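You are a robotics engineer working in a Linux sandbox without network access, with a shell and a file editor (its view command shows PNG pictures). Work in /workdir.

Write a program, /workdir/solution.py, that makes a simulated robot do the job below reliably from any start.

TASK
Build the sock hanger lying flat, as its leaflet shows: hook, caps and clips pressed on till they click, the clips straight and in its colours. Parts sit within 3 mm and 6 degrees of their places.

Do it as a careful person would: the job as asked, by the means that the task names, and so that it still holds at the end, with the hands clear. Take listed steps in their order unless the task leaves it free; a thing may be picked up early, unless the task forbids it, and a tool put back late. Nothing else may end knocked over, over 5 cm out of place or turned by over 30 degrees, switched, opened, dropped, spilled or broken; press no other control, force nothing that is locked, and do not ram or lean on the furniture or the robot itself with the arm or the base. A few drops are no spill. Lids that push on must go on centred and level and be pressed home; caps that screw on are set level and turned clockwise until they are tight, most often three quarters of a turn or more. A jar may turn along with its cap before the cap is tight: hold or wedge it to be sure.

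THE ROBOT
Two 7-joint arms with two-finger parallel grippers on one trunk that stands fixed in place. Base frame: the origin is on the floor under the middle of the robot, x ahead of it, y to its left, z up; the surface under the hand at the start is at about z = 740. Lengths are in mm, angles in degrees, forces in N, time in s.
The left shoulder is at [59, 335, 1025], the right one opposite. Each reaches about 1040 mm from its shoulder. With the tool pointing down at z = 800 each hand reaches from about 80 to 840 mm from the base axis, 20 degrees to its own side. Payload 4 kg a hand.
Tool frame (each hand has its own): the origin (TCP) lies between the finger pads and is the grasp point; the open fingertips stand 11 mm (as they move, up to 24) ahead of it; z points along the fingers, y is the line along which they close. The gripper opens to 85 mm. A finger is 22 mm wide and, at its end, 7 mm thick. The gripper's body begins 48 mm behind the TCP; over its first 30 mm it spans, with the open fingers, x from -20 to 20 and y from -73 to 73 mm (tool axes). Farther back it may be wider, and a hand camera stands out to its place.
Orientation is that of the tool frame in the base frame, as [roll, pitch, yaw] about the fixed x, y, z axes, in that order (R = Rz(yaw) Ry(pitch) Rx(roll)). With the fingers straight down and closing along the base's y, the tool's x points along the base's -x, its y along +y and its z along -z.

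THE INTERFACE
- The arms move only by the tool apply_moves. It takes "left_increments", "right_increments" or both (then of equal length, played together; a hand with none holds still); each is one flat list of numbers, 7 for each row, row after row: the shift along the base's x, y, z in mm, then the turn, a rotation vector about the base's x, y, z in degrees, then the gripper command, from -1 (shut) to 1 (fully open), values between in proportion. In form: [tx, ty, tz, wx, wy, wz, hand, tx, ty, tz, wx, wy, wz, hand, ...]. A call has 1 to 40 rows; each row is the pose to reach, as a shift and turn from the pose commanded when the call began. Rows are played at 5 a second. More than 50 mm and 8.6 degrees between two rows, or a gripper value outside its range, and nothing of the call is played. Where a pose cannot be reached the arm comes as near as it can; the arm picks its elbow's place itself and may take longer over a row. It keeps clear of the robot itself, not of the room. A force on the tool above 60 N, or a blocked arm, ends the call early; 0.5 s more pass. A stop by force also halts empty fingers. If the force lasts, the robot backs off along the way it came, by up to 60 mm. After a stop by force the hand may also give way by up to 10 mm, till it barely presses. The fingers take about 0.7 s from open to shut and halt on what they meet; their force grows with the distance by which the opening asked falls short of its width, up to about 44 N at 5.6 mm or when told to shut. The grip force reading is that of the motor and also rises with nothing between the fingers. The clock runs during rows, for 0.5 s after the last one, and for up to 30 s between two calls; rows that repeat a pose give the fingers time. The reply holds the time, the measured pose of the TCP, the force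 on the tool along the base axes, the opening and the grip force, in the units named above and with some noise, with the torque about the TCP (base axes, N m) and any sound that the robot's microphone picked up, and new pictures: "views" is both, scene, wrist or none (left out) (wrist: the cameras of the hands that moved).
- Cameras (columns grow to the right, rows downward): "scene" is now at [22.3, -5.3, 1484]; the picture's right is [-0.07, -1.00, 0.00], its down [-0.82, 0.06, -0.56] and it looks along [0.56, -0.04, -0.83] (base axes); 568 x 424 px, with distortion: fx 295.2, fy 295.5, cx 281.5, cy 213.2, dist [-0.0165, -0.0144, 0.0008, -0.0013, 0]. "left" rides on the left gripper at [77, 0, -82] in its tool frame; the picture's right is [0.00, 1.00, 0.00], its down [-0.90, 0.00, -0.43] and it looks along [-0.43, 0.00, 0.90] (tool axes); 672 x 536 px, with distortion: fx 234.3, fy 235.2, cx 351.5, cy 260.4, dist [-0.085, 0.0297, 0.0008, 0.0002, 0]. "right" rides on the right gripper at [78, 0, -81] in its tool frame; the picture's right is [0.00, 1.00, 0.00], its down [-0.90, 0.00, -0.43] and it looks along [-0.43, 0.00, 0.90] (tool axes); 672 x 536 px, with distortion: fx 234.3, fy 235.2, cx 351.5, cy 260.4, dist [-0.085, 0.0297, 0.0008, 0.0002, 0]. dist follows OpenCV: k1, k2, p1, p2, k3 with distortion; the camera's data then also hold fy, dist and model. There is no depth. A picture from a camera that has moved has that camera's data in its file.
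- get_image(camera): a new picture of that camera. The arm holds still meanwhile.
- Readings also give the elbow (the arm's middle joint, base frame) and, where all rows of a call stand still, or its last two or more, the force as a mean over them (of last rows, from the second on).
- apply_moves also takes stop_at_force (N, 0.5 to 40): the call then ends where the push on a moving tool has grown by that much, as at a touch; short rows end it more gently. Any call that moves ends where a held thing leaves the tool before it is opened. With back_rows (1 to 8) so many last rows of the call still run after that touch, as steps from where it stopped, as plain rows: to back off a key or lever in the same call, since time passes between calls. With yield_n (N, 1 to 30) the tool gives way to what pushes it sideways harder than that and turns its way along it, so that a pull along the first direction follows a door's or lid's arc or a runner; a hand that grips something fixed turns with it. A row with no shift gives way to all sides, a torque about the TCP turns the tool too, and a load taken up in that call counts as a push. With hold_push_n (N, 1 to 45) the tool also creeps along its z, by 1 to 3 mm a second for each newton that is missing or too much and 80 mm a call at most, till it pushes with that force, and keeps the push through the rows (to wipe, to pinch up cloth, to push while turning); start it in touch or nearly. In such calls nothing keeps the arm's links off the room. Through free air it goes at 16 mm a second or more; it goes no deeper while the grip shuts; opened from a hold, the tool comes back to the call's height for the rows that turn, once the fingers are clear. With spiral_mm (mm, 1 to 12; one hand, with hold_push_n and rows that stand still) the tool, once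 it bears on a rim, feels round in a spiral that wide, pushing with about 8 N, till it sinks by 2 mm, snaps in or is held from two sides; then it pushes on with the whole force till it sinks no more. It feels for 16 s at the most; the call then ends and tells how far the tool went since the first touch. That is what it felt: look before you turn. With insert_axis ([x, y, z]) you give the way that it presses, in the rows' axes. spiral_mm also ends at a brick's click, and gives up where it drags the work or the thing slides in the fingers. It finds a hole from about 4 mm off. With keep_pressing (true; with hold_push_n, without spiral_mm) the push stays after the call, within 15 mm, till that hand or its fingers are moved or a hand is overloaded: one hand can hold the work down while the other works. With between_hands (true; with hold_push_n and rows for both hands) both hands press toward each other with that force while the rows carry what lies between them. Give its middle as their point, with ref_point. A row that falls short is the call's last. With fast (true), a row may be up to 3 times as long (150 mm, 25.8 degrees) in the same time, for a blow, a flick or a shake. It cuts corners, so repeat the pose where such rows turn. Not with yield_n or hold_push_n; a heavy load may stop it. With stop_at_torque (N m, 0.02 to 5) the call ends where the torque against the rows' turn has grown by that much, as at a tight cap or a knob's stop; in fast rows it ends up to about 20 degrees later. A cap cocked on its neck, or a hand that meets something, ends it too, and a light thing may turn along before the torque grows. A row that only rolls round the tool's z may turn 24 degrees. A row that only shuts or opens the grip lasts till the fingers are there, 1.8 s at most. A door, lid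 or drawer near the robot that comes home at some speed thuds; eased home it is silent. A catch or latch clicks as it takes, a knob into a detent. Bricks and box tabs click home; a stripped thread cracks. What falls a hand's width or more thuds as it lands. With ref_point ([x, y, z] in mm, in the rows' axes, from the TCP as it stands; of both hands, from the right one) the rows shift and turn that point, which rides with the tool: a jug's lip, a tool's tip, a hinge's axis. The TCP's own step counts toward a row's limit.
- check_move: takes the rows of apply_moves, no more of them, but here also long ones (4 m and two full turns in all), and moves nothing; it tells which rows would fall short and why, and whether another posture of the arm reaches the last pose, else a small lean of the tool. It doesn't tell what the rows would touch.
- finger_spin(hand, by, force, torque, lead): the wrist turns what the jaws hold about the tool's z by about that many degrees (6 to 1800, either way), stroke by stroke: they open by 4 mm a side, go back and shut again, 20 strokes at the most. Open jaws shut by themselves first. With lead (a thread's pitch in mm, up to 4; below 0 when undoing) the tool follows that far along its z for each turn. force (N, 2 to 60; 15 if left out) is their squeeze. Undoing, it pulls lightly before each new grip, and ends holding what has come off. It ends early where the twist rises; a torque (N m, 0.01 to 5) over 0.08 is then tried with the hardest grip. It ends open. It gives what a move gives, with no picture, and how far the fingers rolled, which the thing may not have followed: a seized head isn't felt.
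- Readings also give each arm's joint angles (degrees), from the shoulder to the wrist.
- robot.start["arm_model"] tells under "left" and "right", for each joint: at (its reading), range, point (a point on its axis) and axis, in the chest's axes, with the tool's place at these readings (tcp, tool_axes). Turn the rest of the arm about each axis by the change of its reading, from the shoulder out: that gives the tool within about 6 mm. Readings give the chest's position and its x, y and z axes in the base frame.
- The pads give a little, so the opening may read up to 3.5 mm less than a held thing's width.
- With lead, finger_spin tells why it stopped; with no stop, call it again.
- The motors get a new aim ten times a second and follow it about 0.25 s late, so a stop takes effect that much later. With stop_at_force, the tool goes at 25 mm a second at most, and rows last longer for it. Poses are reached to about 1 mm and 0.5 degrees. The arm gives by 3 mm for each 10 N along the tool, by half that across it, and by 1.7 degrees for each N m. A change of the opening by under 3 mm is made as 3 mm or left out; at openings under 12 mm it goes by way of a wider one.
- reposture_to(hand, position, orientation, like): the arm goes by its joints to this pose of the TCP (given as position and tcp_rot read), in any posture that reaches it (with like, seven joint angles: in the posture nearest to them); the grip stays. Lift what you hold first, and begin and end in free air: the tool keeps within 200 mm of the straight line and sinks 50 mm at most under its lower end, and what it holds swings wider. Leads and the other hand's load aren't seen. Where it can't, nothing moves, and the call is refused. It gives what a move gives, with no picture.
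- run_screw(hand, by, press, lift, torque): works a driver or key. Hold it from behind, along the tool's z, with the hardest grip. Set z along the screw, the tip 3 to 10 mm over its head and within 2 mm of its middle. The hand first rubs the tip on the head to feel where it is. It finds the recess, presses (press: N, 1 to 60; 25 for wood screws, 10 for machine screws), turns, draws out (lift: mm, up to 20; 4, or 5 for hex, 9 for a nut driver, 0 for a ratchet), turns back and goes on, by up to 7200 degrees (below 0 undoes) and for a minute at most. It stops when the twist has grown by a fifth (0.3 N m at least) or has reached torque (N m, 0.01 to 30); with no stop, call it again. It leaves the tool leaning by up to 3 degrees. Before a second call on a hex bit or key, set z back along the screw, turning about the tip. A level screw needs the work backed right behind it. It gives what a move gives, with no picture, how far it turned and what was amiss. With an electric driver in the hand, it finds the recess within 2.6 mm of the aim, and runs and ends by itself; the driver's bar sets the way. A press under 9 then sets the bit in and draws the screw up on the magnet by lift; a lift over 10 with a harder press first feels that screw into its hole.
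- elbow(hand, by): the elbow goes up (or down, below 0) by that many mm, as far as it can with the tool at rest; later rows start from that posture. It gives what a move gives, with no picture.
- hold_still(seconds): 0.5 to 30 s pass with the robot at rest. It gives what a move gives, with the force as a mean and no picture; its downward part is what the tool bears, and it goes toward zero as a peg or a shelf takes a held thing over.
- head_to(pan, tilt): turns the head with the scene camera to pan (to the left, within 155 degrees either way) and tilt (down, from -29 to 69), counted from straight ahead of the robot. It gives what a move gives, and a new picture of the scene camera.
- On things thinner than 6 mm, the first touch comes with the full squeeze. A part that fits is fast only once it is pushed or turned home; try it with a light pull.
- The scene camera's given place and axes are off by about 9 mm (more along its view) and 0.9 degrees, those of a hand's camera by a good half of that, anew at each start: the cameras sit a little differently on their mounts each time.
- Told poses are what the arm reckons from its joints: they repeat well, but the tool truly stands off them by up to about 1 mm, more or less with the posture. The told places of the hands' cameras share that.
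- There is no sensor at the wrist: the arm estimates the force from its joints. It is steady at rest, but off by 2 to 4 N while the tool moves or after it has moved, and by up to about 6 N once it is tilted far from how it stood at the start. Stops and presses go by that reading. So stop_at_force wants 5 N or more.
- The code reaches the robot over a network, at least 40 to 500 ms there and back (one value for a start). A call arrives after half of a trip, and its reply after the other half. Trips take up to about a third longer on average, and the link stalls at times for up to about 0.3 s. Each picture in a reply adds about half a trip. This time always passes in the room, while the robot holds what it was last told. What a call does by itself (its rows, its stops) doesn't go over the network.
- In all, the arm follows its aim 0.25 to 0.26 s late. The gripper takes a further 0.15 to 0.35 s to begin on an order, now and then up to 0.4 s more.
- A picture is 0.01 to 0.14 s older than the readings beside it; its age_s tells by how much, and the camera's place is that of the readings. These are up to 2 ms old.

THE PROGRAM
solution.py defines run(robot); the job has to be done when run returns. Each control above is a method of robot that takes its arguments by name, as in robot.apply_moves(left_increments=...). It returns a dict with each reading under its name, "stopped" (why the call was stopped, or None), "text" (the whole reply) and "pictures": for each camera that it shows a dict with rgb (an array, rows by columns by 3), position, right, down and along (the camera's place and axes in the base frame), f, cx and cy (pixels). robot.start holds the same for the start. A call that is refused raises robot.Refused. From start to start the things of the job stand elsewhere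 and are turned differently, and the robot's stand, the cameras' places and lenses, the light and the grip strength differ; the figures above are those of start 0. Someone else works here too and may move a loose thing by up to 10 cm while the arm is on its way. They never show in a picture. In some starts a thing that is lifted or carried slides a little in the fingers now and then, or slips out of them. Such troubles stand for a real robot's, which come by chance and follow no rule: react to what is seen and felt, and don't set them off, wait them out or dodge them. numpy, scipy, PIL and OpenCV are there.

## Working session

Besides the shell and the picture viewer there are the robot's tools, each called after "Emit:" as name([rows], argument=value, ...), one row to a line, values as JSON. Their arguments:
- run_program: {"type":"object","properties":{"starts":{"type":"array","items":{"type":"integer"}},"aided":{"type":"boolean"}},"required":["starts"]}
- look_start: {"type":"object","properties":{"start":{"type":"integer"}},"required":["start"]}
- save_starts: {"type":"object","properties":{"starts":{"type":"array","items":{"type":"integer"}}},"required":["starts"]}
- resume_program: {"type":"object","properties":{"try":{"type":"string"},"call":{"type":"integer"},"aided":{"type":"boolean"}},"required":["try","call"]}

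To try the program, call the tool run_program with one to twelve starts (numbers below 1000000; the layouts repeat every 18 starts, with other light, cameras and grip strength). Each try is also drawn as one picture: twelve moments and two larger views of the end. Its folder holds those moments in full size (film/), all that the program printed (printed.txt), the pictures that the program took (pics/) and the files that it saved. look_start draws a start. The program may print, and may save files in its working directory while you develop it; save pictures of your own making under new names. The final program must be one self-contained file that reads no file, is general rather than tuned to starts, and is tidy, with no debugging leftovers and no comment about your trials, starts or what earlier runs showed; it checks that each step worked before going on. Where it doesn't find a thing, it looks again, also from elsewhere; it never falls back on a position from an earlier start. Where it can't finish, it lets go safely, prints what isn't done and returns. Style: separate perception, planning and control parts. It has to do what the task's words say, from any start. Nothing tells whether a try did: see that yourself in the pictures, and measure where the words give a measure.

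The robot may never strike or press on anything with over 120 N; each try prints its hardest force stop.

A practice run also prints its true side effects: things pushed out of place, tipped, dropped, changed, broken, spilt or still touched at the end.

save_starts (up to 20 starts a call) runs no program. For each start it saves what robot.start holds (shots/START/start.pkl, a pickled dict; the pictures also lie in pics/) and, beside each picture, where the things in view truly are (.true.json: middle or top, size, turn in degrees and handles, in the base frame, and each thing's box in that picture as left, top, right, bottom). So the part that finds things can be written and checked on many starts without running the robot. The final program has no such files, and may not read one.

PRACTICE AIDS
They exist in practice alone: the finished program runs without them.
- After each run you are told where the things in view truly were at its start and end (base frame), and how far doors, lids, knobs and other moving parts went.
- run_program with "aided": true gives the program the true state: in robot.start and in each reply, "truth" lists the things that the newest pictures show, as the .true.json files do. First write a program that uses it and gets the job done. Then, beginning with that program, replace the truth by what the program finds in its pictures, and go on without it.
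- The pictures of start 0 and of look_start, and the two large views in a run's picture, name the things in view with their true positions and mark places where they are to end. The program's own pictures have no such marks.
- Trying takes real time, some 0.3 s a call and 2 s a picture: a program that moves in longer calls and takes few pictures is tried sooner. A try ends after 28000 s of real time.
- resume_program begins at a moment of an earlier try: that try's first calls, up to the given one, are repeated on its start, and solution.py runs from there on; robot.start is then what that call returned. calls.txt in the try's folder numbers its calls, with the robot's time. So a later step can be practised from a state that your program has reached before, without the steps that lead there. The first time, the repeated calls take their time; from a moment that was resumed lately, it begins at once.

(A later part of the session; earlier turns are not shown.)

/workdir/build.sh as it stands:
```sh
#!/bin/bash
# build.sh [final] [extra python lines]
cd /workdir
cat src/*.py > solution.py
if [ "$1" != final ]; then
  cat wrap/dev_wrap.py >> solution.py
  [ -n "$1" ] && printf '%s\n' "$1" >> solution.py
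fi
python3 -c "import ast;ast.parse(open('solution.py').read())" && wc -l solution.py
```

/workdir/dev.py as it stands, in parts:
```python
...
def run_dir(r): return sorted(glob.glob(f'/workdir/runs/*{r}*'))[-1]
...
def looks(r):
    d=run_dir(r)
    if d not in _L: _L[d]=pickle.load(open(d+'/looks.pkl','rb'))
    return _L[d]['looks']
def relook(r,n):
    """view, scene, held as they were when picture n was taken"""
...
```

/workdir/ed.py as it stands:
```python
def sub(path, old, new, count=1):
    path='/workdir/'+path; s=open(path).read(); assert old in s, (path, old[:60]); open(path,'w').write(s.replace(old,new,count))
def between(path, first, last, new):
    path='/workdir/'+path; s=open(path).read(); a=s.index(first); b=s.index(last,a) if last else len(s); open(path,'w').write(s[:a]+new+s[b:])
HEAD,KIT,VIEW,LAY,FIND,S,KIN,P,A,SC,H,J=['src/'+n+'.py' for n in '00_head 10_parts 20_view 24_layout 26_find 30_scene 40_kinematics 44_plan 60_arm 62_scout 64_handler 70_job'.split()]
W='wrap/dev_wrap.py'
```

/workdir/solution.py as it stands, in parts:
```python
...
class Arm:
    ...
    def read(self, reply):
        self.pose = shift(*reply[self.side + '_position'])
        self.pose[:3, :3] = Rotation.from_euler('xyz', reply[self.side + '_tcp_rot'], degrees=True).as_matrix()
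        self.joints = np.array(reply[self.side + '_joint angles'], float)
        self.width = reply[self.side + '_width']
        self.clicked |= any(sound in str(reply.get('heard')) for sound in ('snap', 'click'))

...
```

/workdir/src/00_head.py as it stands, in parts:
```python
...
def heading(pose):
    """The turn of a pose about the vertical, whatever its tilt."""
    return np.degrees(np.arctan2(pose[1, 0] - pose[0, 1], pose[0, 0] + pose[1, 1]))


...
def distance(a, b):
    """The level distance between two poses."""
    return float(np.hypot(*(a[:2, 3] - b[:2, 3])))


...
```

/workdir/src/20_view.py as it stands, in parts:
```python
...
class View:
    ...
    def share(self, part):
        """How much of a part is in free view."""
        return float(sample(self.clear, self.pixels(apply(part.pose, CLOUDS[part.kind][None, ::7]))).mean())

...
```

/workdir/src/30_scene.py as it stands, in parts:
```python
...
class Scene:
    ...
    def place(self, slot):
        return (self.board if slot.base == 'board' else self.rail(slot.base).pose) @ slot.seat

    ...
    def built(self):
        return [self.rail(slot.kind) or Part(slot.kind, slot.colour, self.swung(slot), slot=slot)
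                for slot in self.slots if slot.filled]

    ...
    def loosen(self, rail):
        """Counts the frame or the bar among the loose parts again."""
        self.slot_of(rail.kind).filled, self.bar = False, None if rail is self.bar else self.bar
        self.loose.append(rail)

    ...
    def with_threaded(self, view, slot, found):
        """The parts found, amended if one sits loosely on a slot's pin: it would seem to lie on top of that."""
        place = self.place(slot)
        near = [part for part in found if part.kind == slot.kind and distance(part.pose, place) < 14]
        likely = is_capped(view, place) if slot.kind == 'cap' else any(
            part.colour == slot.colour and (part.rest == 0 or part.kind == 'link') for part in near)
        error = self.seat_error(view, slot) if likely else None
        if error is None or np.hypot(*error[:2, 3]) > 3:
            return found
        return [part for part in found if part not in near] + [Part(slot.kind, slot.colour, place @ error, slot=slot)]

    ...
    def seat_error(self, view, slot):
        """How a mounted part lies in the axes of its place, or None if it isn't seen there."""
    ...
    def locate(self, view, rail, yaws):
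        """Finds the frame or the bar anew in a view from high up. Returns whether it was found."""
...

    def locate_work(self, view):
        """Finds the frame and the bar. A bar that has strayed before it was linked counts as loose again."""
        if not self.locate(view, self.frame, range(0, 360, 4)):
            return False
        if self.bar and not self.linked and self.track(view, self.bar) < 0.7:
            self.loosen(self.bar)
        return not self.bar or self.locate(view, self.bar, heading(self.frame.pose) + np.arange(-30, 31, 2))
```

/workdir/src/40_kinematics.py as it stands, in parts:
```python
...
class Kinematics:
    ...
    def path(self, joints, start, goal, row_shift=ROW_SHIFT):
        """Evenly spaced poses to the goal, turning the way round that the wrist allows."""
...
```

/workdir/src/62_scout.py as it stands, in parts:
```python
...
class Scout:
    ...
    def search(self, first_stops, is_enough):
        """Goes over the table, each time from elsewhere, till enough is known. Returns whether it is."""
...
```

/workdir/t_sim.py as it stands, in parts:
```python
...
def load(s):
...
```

View /workdir/v/a.png

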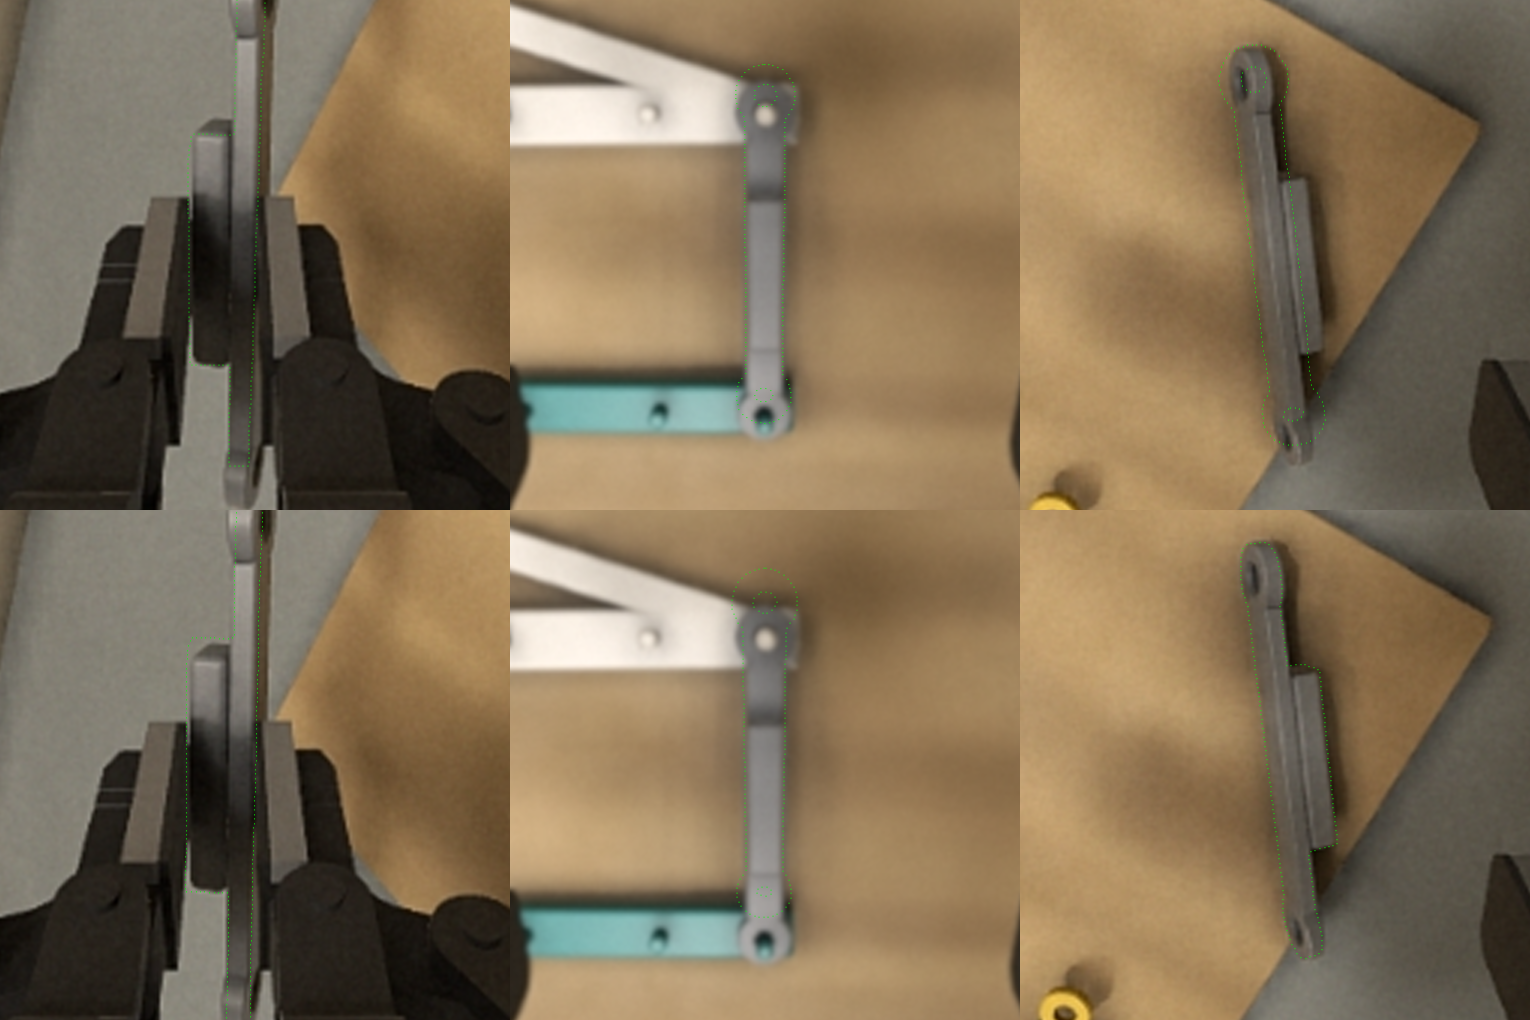

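```bash
cd /workdir && cat > /tmp/e5.py <<'EOF'
import sys; sys.path.insert(0,'/workdir')
from ed import *
sub(S,'''        place = self.place(slot)
        near = [part for part in found if part.kind == slot.kind and distance(part.pose, place) < 14]
''','''        place, radius = self.place(slot), 24 if slot.kind == 'link' else 14
        near = [part for part in found if part.kind == slot.kind and distance(part.pose, place) < radius]
''')
between(S,'    def locate_work(self, view):',None,'''    def locate_work(self, view):
        """Finds the frame and the bar, and sees which links still lie on them. Returns whether they were found."""
        if not self.locate(view, self.frame, range(0, 360, 4)):
            return False
        found = not self.bar or self.locate(view, self.bar, heading(self.frame.pose) + np.arange(-30, 31, 2))
        capped = [slot.seat[1, 3] for slot in self.slots if slot.kind == 'cap' and slot.filled]
        for part in self.built():
            if part.kind == 'link' and part.slot.seat[1, 3] not in capped and view.share(part) > 0.9:
                part.slot.filled = self.seat_error(view, part.slot) is not None
        if not found and not self.linked:
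            self.loosen(self.bar)
        return found or not self.linked
''')
EOF
python3 /tmp/e5.py; cat > t_rev.py <<'EOF'
from dev import *
import os,re
def cases():
    out=[]
    for d in sorted(glob.glob('runs/0[3-8]*')):
        if not os.path.exists(d+'/looks.pkl') or not os.path.exists(d+'/log.txt') or not glob.glob(d+'/pics/*.png'): continue
        run=d.split('/')[-1]; on=False
        if run_dir(run).split('/')[-1]!=run: continue
        for line in open(d+'/log.txt'):
            if re.search(r'> review\s*$',line): on=True
            m=re.search(r'picture (\d+)_',line)
            if m and on: out.append((run,int(m[1]))); on=False
    return out
def one(c):
    try: v,sc,h=relook(*c)
    except Exception: return None
    before=[s.filled for s in sc.slots]; ok=sc.locate_work(v)
    return bool(ok),sc.frame.pose,sc.bar and sc.bar.pose,[s.name for s,b in zip(sc.slots,before) if s.filled!=b],sum(before)
if __name__=='__main__':
    import multiprocessing as mp
    cv2.setNumThreads(1); C=cases(); print(len(C))
    pickle.dump(dict(zip(C,mp.Pool(2).map(one,C,8))),open('/tmp/rev_'+os.environ.get('SRC','src')+'.pkl','wb'))
    if 'SRC' not in os.environ:
        A,B=[pickle.load(open(f'/tmp/rev_{s}.pkl','rb')) for s in ('src_bak8','src')]
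        print('uncapped',sum(1 for b in B.values() if b and 4<=b[4]<=7))
        for k in A:
            a,b=A[k],B[k]
            if a and (a[0]!=b[0] or a[3]!=b[3] or distance(a[1],b[1])>.7 or (a[2] is not None and b[2] is not None and distance(a[2],b[2])>.7)):
                print(k,a[0],b[0],a[3],b[3],a[4],round(distance(a[1],b[1]),1),a[2] is not None and b[2] is not None and round(distance(a[2],b[2]),1))
EOF
SRC=src_bak8 python3 t_rev.py; python3 t_rev.py
```

```text
189
189
uncapped 17
```

```bash
cd /workdir && ./build.sh final && awk 'length>120' solution.py | wc -l && cp solution.py final_v5.py && cp -r src src_bak10 && wc -l solution.py && python3 -c "import ast;ast.parse(open('solution.py').read())" && grep -n "MOST_STEPS\|MOST_TROUBLES" solution.py
```

```text
2878 solution.py
0
2878 solution.py
2733:MOST_TROUBLES, MOST_STEPS, MOST_INSPECTIONS = 25, 250, 6
2837:        for _ in range(MOST_STEPS):
2847:                if troubles > MOST_TROUBLES:
```

Emit:
run_program(starts=[203,218,219,220,224,225])

```text
start 203: the program ran to its end; ended at 2536 s after 1232 calls; force stops 0; side effects: none; picture: runs/086_start203/film.png
truly, at the start (base frame, mm): white hanger frame middle [715.0, -65.0, 760.0], turned -90.0 degrees; teal hanger bar middle [529.0, -65.0, 760.0], turned -90.0 degrees; grey hanger link middle [728.0, 356.0, 755.0], turned 84.0 degrees; grey hanger link middle [854.0, -494.0, 748.0], turned 1.0 degrees; teal hanger hook middle [765.0, -315.0, 756.0], turned -90.0 degrees; black press cap middle [817.0, 60.0, 755.0], turned -173.0 degrees; black press cap middle [857.0, 241.0, 746.0], turned 101.0 degrees; black press cap middle [858.0, -234.0, 746.0], turned 110.0 degrees; black press cap middle [730.0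, -390.0, 755.0], turned -90.0 degrees; red hanger clip middle [618.0, 107.0, 756.0], turned -180.0 degrees; yellow hanger clip middle [642.0, -464.0, 756.0], turned -74.0 degrees; blue hanger clip middle [559.0, 304.0, 756.0], turned -9.0 degrees; blue hanger clip middle [663.0, -318.0, 756.0], turned -98.0 degrees; yellow hanger clip middle [531.0, -510.0, 756.0], turned -178.0 degrees; red hanger clip middle [694.0, 285.0, 756.0], turned -60.0 degrees; blue hanger clip middle [514.0, -323.0, 756.0], turned -48.0 degrees
truly, at the end (base frame, mm): white hanger frame middle [715.0, -68.0, 760.0], turned -90.0 degrees; teal hanger bar middle [598.0, -68.0, 760.0], turned -90.0 degrees; grey hanger link middle [641.0, 82.0, 765.0], turned 90.0 degrees; grey hanger link middle [977.0, -488.0, 748.0], turned 14.0 degrees; teal hanger hook middle [773.0, -68.0, 756.0], turned -91.0 degrees; black press cap middle [817.0, 60.0, 755.0], turned -172.0 degrees; black press cap middle [857.0, 241.0, 746.0], turned 101.0 degrees; black press cap middle [858.0, -234.0, 746.0], turned 110.0 degrees; black press cap middle [730.0, -390.0, 755.0], turned -90.0 degrees; red hanger clip middle [584.0, -400.0, 756.0], turned -90.0 degrees; yellow hanger clip middle [642.0, -464.0, 756.0], turned -74.0 degrees; blue hanger clip middle [559.0, 304.0, 756.0], turned -9.0 degrees; blue hanger clip middle [663.0, -318.0, 756.0], turned -98.0 degrees; yellow hanger clip middle [531.0, -510.0, 756.0], turned -178.0 degrees; red hanger clip middle [694.0, 285.0, 756.0], turned -60.0 degrees; blue hanger clip middle [514.0, -323.0, 756.0], turned -48.0 degrees
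Trouble: the fingers missed the grey link
Trouble: no grey link can be found and taken
Trouble: no grey link can be found and taken
Trouble: no grey link can be found and taken
Trouble: no grey link can be found and taken
Trouble: no grey link can be found and taken
Trouble: no grey link can be found and taken
Trouble: no grey link can be found and taken
Trouble: no grey link can be found and taken
Trouble: no grey link can be found and taken
Trouble: no grey link can be found and taken
Trouble: no grey link can be found and taken
Trouble: no grey link can be found and taken
Trouble: no grey link can be found and taken
Trouble: no grey link can be found and taken
Trouble: no grey link can be found and taken
Trouble: no grey link can be found and taken
Trouble: no grey link can be found and taken
Trouble: no grey link can be found and taken
Trouble: no grey link can be found and taken
Trouble: no grey link can be found and taken
Trouble: no grey link can be found and taken
Trouble: no grey link can be found and taken
Trouble: no grey link can be found and taken
Trouble: no grey link can be found and taken
Trouble: no grey link can be found and taken
Stopped: too much went wrong
Not done: the right link, the frame's left cap, the frame's right cap, the bar's left cap, the bar's right cap, the frame's clip 1, the frame's clip 2, the frame's clip 3, the frame's clip 4, the frame's clip 5, the frame's clip 6, the bar's clip 1, the bar's clip 2, the bar's clip 3, the bar's clip 4, the bar's clip 5, the bar's clip 6

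start 218: the program ran to its end; ended at 993 s after 618 calls; force stops 0; side effects: none; picture: runs/086_start218/film.png
truly, at the start (base frame, mm): white hanger frame middle [615.0, 35.0, 760.0], turned -90.0 degrees; teal hanger bar middle [429.0, 35.0, 760.0], turned -90.0 degrees; grey hanger link middle [711.0, 188.0, 755.0], turned -14.0 degrees; grey hanger link middle [815.0, -351.0, 746.0], turned -5.0 degrees; teal hanger hook middle [629.0, -239.0, 756.0], turned 13.0 degrees; black press cap middle [641.0, 290.0, 755.0], turned 59.0 degrees; black press cap middle [607.0, 302.0, 755.0], turned -156.0 degrees; black press cap middle [672.0, -116.0, 755.0], turned -80.0 degrees; black press cap middle [758.0, -257.0, 746.0], turned -96.0 degrees; red hanger clip middle [439.0, 369.0, 756.0], turned 169.0 degrees; yellow hanger clip middle [396.0, -184.0, 756.0], turned 110.0 degrees; blue hanger clip middle [436.0, 258.0, 756.0], turned -98.0 degrees; blue hanger clip middle [504.0, -11.0, 756.0], turned 67.0 degrees; yellow hanger clip middle [564.0, -408.0, 755.0], turned 1.0 degrees; red hanger clip middle [567.0, 484.0, 754.0], turned -129.0 degrees; blue hanger clip middle [520.0, -298.0, 756.0], turned 176.0 degrees
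truly, at the end (base frame, mm): white hanger frame middle [626.0, 36.0, 760.0], turned -90.0 degrees; teal hanger bar middle [509.0, 37.0, 761.0], turned -90.0 degrees; grey hanger link middle [552.0, 186.0, 766.0], turned -91.0 degrees; grey hanger link middle [552.0, -114.0, 766.0], turned -91.0 degrees; teal hanger hook middle [683.0, 36.0, 756.0], turned -88.0 degrees; black press cap middle [600.0, 186.0, 770.0], turned 59.0 degrees; black press cap middle [504.0, 187.0, 770.0], turned -156.0 degrees; black press cap middle [600.0, -114.0, 770.0], turned -80.0 degrees; black press cap middle [504.0, -113.0, 770.0], turned -98.0 degrees; red hanger clip middle [470.0, 106.0, 756.0], turned -90.0 degrees; yellow hanger clip middle [566.0, 104.0, 756.0], turned -90.0 degrees; blue hanger clip middle [470.0, 152.0, 756.0], turned -90.0 degrees; blue hanger clip middle [566.0, 13.0, 756.0], turned -90.0 degrees; yellow hanger clip middle [470.0, 14.0, 756.0], turned -90.0 degrees; red hanger clip middle [470.0, -32.0, 756.0], turned -90.0 degrees; blue hanger clip middle [566.0, 59.0, 756.0], turned -90.0 degrees
Trouble: the part for the bar's clip 3 is held badly
Trouble: the fingers have no room at the bar's clip 3
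The sock hanger is built.

start 219: the program ran to its end; ended at 1079 s after 696 calls; force stops 0; side effects: none; picture: runs/086_start219/film.png
truly, at the start (base frame, mm): white hanger frame middle [666.0, 85.0, 760.0], turned -90.0 degrees; teal hanger bar middle [488.0, 124.0, 760.0], turned -89.0 degrees; grey hanger link middle [763.0, 501.0, 755.0], turned 147.0 degrees; grey hanger link middle [850.0, -178.0, 746.0], turned -66.0 degrees; teal hanger hook middle [725.0, -259.0, 756.0], turned -23.0 degrees; black press cap middle [807.0, 179.0, 746.0], turned -172.0 degrees; black press cap middle [730.0, 288.0, 755.0], turned 8.0 degrees; black press cap middle [663.0, -229.0, 755.0], turned -169.0 degrees; black press cap middle [808.0, -357.0, 746.0], turned -81.0 degrees; red hanger clip middle [457.0, 415.0, 756.0], turned -1.0 degrees; yellow hanger clip middle [546.0, 152.0, 756.0], turned 158.0 degrees; blue hanger clip middle [636.0, 312.0, 756.0], turned 123.0 degrees; blue hanger clip middle [498.0, -137.0, 756.0], turned -77.0 degrees; yellow hanger clip middle [441.0, -331.0, 756.0], turned -133.0 degrees; red hanger clip middle [580.0, 460.0, 756.0], turned -90.0 degrees; blue hanger clip middle [493.0, -77.0, 756.0], turned 106.0 degrees
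truly, at the end (base frame, mm): white hanger frame middle [683.0, 88.0, 760.0], turned -90.0 degrees; teal hanger bar middle [566.0, 87.0, 761.0], turned -90.0 degrees; grey hanger link middle [608.0, 237.0, 766.0], turned 90.0 degrees; grey hanger link middle [610.0, -63.0, 766.0], turned -90.0 degrees; teal hanger hook middle [741.0, 88.0, 756.0], turned -89.0 degrees; black press cap middle [560.0, 237.0, 770.0], turned -168.0 degrees; black press cap middle [657.0, 237.0, 770.0], turned 11.0 degrees; black press cap middle [658.0, -63.0, 770.0], turned -165.0 degrees; black press cap middle [562.0, -63.0, 770.0], turned 133.0 degrees; red hanger clip middle [624.0, -28.0, 756.0], turned -90.0 degrees; yellow hanger clip middle [624.0, 19.0, 756.0], turned -90.0 degrees; blue hanger clip middle [527.0, 202.0, 756.0], turned -89.0 degrees; blue hanger clip middle [624.0, 65.0, 756.0], turned -90.0 degrees; yellow hanger clip middle [527.0, 64.0, 756.0], turned -90.0 degrees; red hanger clip middle [527.0, 155.0, 756.0], turned -89.0 degrees; blue hanger clip middle [623.0, 111.0, 756.0], turned -90.0 degrees
Trouble: the teal hook has slipped out of the fingers
Trouble: the grey link has slipped out of the fingers
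Trouble: the part for the bar's right cap is held badly
The sock hanger is built.

start 220: the program ran to its end; ended at 1075 s after 622 calls; force stops 0; side effects: none; picture: runs/086_start220/film.png
truly, at the start (base frame, mm): white hanger frame middle [617.0, -57.0, 760.0], turned -89.0 degrees; teal hanger bar middle [411.0, -45.0, 760.0], turned -104.0 degrees; grey hanger link middle [772.0, 266.0, 751.0], turned 69.0 degrees; grey hanger link middle [774.0, -408.0, 751.0], turned 144.0 degrees; teal hanger hook middle [648.0, -283.0, 756.0], turned -125.0 degrees; black press cap middle [672.0, 319.0, 755.0], turned -108.0 degrees; black press cap middle [691.0, 192.0, 755.0], turned 61.0 degrees; black press cap middle [759.0, -277.0, 746.0], turned 106.0 degrees; black press cap middle [696.0, -352.0, 755.0], turned 34.0 degrees; red hanger clip middle [527.0, 382.0, 756.0], turned -48.0 degrees; yellow hanger clip middle [521.0, -217.0, 756.0], turned 23.0 degrees; blue hanger clip middle [500.0, 279.0, 756.0], turned -92.0 degrees; blue hanger clip middle [545.0, -318.0, 756.0], turned 101.0 degrees; yellow hanger clip middle [417.0, -256.0, 756.0], turned -81.0 degrees; red hanger clip middle [522.0, 315.0, 756.0], turned -89.0 degrees; blue hanger clip middle [565.0, -460.0, 756.0], turned -30.0 degrees
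truly, at the end (base frame, mm): white hanger frame middle [627.0, -55.0, 760.0], turned -88.0 degrees; teal hanger bar middle [511.0, -58.0, 761.0], turned -88.0 degrees; grey hanger link middle [550.0, 93.0, 766.0], turned 92.0 degrees; grey hanger link middle [558.0, -207.0, 766.0], turned -89.0 degrees; teal hanger hook middle [685.0, -53.0, 756.0], turned -88.0 degrees; black press cap middle [502.0, 92.0, 770.0], turned -105.0 degrees; black press cap middle [598.0, 94.0, 770.0], turned 63.0 degrees; black press cap middle [510.0, -208.0, 770.0], turned -137.0 degrees; black press cap middle [606.0, -206.0, 770.0], turned 36.0 degrees; red hanger clip middle [474.0, -128.0, 756.0], turned -88.0 degrees; yellow hanger clip middle [570.0, -125.0, 756.0], turned -89.0 degrees; blue hanger clip middle [475.0, -174.0, 756.0], turned -88.0 degrees; blue hanger clip middle [569.0, -80.0, 756.0], turned -88.0 degrees; yellow hanger clip middle [473.0, -82.0, 756.0], turned -88.0 degrees; red hanger clip middle [470.0, 10.0, 756.0], turned -88.0 degrees; blue hanger clip middle [567.0, -34.0, 756.0], turned -89.0 degrees
Trouble: the fingers have no room at the frame's clip 5
Trouble: the blue clip has moved
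The sock hanger is built.

start 224: the program ran to its end; ended at 1100 s after 642 calls; force stops 0; side effects: none; picture: runs/086_start224/film.png
truly, at the start (base frame, mm): white hanger frame middle [615.0, 85.0, 760.0], turned -90.0 degrees; teal hanger bar middle [429.0, 85.0, 760.0], turned -90.0 degrees; grey hanger link middle [715.0, 518.0, 755.0], turned -49.0 degrees; grey hanger link middle [889.0, -176.0, 746.0], turned 50.0 degrees; teal hanger hook middle [739.0, -117.0, 754.0], turned -5.0 degrees; black press cap middle [705.0, 324.0, 755.0], turned -147.0 degrees; black press cap middle [621.0, 492.0, 755.0], turned 2.0 degrees; black press cap middle [661.0, -201.0, 755.0], turned -111.0 degrees; black press cap middle [618.0, -281.0, 755.0], turned 113.0 degrees; red hanger clip middle [527.0, 458.0, 756.0], turned 101.0 degrees; yellow hanger clip middle [417.0, -115.0, 756.0], turned 111.0 degrees; blue hanger clip middle [393.0, 304.0, 757.0], turned -84.0 degrees; blue hanger clip middle [530.0, -265.0, 756.0], turned 33.0 degrees; yellow hanger clip middle [450.0, -381.0, 749.0], turned -2.0 degrees; red hanger clip middle [408.0, 538.0, 747.0], turned -80.0 degrees; blue hanger clip middle [543.0, -162.0, 756.0], turned 125.0 degrees
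truly, at the end (base frame, mm): white hanger frame middle [627.0, 82.0, 760.0], turned -89.0 degrees; teal hanger bar middle [509.0, 81.0, 761.0], turned -89.0 degrees; grey hanger link middle [551.0, 231.0, 766.0], turned -89.0 degrees; grey hanger link middle [555.0, -69.0, 766.0], turned 90.0 degrees; teal hanger hook middle [684.0, 83.0, 756.0], turned -89.0 degrees; black press cap middle [599.0, 232.0, 770.0], turned -146.0 degrees; black press cap middle [502.0, 231.0, 770.0], turned 4.0 degrees; black press cap middle [603.0, -68.0, 770.0], turned -109.0 degrees; black press cap middle [507.0, -69.0, 770.0], turned 112.0 degrees; red hanger clip middle [566.0, 196.0, 756.0], turned -89.0 degrees; yellow hanger clip middle [568.0, 12.0, 756.0], turned -89.0 degrees; blue hanger clip middle [469.0, 195.0, 756.0], turned -89.0 degrees; blue hanger clip middle [473.0, -34.0, 756.0], turned -89.0 degrees; yellow hanger clip middle [471.0, 103.0, 756.0], turned -89.0 degrees; red hanger clip middle [470.0, 149.0, 756.0], turned -89.0 degrees; blue hanger clip middle [567.0, 58.0, 756.0], turned -89.0 degrees
Trouble: the fingers missed the teal hook
The sock hanger is built.

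start 225: the program ran to its end; ended at 1180 s after 610 calls; force stops 0; side effects: none; picture: runs/086_start225/film.png
truly, at the start (base frame, mm): white hanger frame middle [616.0, 35.0, 760.0], turned -90.0 degrees; teal hanger bar middle [357.0, 76.0, 751.0], turned 94.0 degrees; grey hanger link middle [610.0, 417.0, 755.0], turned 48.0 degrees; grey hanger link middle [738.0, -342.0, 753.0], turned -169.0 degrees; teal hanger hook middle [716.0, -49.0, 756.0], turned 163.0 degrees; black press cap middle [753.0, 235.0, 746.0], turned -172.0 degrees; black press cap middle [698.0, 182.0, 755.0], turned 29.0 degrees; black press cap middle [650.0, -192.0, 755.0], turned 168.0 degrees; black press cap middle [707.0, -167.0, 755.0], turned 118.0 degrees; red hanger clip middle [428.0, 398.0, 756.0], turned -78.0 degrees; yellow hanger clip middle [480.0, 44.0, 756.0], turned 140.0 degrees; blue hanger clip middle [414.0, 289.0, 756.0], turned -46.0 degrees; blue hanger clip middle [427.0, -239.0, 756.0], turned -166.0 degrees; yellow hanger clip middle [433.0, -337.0, 756.0], turned -71.0 degrees; red hanger clip middle [520.0, 128.0, 756.0], turned 112.0 degrees; blue hanger clip middle [510.0, -83.0, 756.0], turned -27.0 degrees
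truly, at the end (base frame, mm): white hanger frame middle [624.0, 36.0, 760.0], turned -90.0 degrees; teal hanger bar middle [506.0, 37.0, 761.0], turned -90.0 degrees; grey hanger link middle [549.0, 186.0, 766.0], turned 90.0 degrees; grey hanger link middle [551.0, -114.0, 766.0], turned -90.0 degrees; teal hanger hook middle [682.0, 36.0, 756.0], turned -90.0 degrees; black press cap middle [501.0, 187.0, 770.0], turned -168.0 degrees; black press cap middle [598.0, 186.0, 770.0], turned -1.0 degrees; black press cap middle [599.0, -114.0, 770.0], turned 167.0 degrees; black press cap middle [503.0, -113.0, 770.0], turned 118.0 degrees; red hanger clip middle [565.0, -79.0, 756.0], turned -90.0 degrees; yellow hanger clip middle [468.0, 13.0, 756.0], turned -90.0 degrees; blue hanger clip middle [564.0, 59.0, 756.0], turned -90.0 degrees; blue hanger clip middle [467.0, 151.0, 756.0], turned -90.0 degrees; yellow hanger clip middle [468.0, 59.0, 756.0], turned -89.0 degrees; red hanger clip middle [469.0, -33.0, 756.0], turned -90.0 degrees; blue hanger clip middle [469.0, -79.0, 756.0], turned -90.0 degrees
Trouble: the grey link has moved
Trouble: the grey link has slipped out of the fingers
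The sock hanger is built.
```

```bash
cd /workdir && ls runs/086_start203 && head -c 3000 runs/086_start203/calls.txt; echo; ls runs/086_start203/pics | head -150 | tr '\n' ' '
```

```text
calls.txt
film
film.png
pics
printed.txt
solution.py
1 4.8 s apply_moves
2 6.0 s apply_moves
3 8.4 s reposture_to
4 8.5 s get_image
5 13.4 s apply_moves
6 14.5 s apply_moves
7 17.0 s reposture_to
8 17.1 s get_image
9 19.4 s apply_moves
10 22.0 s reposture_to
11 23.9 s apply_moves
12 24.1 s get_image
13 25.5 s apply_moves
14 25.6 s get_image
15 28.5 s apply_moves
16 28.6 s get_image
17 33.5 s apply_moves
18 33.6 s get_image
19 36.5 s apply_moves
20 36.6 s get_image
21 38.2 s apply_moves
22 38.3 s get_image
23 39.9 s apply_moves
24 40.0 s get_image
25 44.1 s apply_moves
26 46.7 s reposture_to
27 49.0 s apply_moves
28 49.1 s get_image
29 50.5 s apply_moves
30 50.6 s get_image
31 53.4 s apply_moves
32 53.5 s get_image
33 57.8 s apply_moves
34 57.8 s get_image
35 61.0 s apply_moves
36 61.0 s get_image
37 62.7 s apply_moves
38 62.8 s get_image
39 64.5 s apply_moves
40 64.6 s get_image
41 67.8 s apply_moves
42 67.9 s get_image
43 72.0 s apply_moves
44 72.1 s get_image
45 94.0 s apply_moves
46 94.0 s get_image
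47 98.0 s apply_moves
48 98.1 s get_image
49 101.4 s apply_moves
50 101.5 s get_image
51 103.6 s apply_moves
52 105.0 s apply_moves
53 106.7 s apply_moves
54 108.7 s apply_moves
55 108.8 s get_image
56 111.3 s apply_moves
57 113.3 s apply_moves
58 114.5 s apply_moves
59 116.3 s apply_moves
60 118.2 s apply_moves
61 119.4 s reposture_to
62 123.3 s apply_moves
63 123.4 s get_image
64 126.9 s apply_moves
65 127.0 s get_image
66 129.0 s apply_moves
67 130.9 s apply_moves
68 132.7 s apply_moves
69 133.9 s apply_moves
70 135.8 s reposture_to
71 140.4 s apply_moves
72 143.9 s apply_moves
73 144.0 s get_image
74 146.4 s apply_moves
75 148.4 s apply_moves
76 149.6 s apply_moves
77 151.4 s apply_moves
78 157.2 s apply_moves
79 161.3 s apply_moves
80 161.4 s get_image
81 164.7 s apply_moves
82 164.8 s get_image
83 167.0 s apply_moves
84 168.4 s apply_moves
85 170.2 s apply_moves
86 173.2 s apply_moves
87 173.3 s get_image
88 176.0 s apply_moves
89 177.9 s apply_moves
90 179.1 s apply_moves
91 180.9 s apply_moves
92 182.7 s apply_moves
93 182.8 s get_image
94 186.3 s apply_moves
95 186.4 s get_image
96 188.4 s apply_moves
97 189.8 s apply_moves
98 191.6 s apply_moves
99 194.2 s apply_moves
100 194.4 s get_image
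101 196.2 s apply_moves
102 197.2 s apply_moves
103 198.8 s apply_moves
104 201.2 s apply_moves
105 202.3 s apply_moves
106 204.1 s apply_moves
107 205.1 s apply_moves
108 206.7 s apply_moves
109 206.8 s get_image
110 208.1 s apply_moves
111 208.9 s apply_moves
112 208.9 s get_image
113 210.4 s apply_moves
114 211.6 s apply_moves
115 213.6 s apply_moves
116 215.4 s apply_moves
117 216.4 s apply_moves
118 217.8 s apply_moves
119 219.6 s apply_moves
120 220.8 s apply_moves
121 222.0 s apply_moves
122 222.1 s get_image
123 223.8 s apply_moves
124 224.9 s apply_moves
125 226.5 s apply_moves
126 229.3 s apply_moves
127 231.5 s apply_moves
128 233.7 s apply_moves
129 234.8 s apply_moves
130 236.6 s apply_moves
131 236.7 s get_image
132 240.1 s apply_moves
133 240.2 s get_image
134 243.7 s apply_moves
135 243.8 
000_left.json 000_left.png 000_right.json 000_right.png 000_scene.json 000_scene.png 005_right.json 005_right.png 010_left.json 010_left.png 015_left.json 015_left.png 018_left.json 018_left.png 020_left.json 020_left.png 023_left.json 023_left.png 025_left.json 025_left.png 027_left.json 027_left.png 030_left.json 030_left.png 035_right.json 035_right.png 037_right.json 037_right.png 040_right.json 040_right.png 042_right.json 042_right.png 045_right.json 045_right.png 047_right.json 047_right.png 049_right.json 049_right.png 052_right.json 052_right.png 054_right.json 054_right.png 057_right.json 057_right.png 059_right.json 059_right.png 062_right.json 062_right.png 068_right.json 068_right.png 078_right.json 078_right.png 080_right.json 080_right.png 090_right.json 090_right.png 099_right.json 099_right.png 1001_left.json 1001_left.png 1004_left.json 1004_left.png 1006_left.json 1006_left.png 1008_left.json 1008_left.png 1012_right.json 1012_right.png 1014_right.json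 1014_right.png 1016_right.json 1016_right.png 1018_right.json 1018_right.png 101_right.json 101_right.png 1020_right.json 1020_right.png 1022_right.json 1022_right.png 1025_right.json 1025_right.png 1027_right.json 1027_right.png 1029_right.json 1029_right.png 1031_right.json 1031_right.png 1033_right.json 1033_right.png 1035_right.json 1035_right.png 1039_left.json 1039_left.png 1041_left.json 1041_left.png 1043_left.json 1043_left.png 1045_left.json 1045_left.png 1047_left.json 1047_left.png 1049_left.json 1049_left.png 1053_right.json 1053_right.png 1056_right.json 1056_right.png 1058_right.json 1058_right.png 1060_right.json 1060_right.png 1062_right.json 1062_right.png 1064_right.json 1064_right.png 1067_right.json 1067_right.png 1069_right.json 1069_right.png 1071_right.json 1071_right.png 1073_right.json 1073_right.png 1075_right.json 1075_right.png 1077_right.json 1077_right.png 107_right.json 107_right.png 1081_left.json 1081_left.png 1083_left.json 1083_left.png 1085_left.json 1085_left.png 1087_left.json 1087_left.png 1089_left.json 1089_left.png 1091_left.json 1091_left.png 1093_left.json 1093_left.png 1097_right.json 1097_right.png 1099_right.json 1099_right.png 1101_right.json 1101_right.png 
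```

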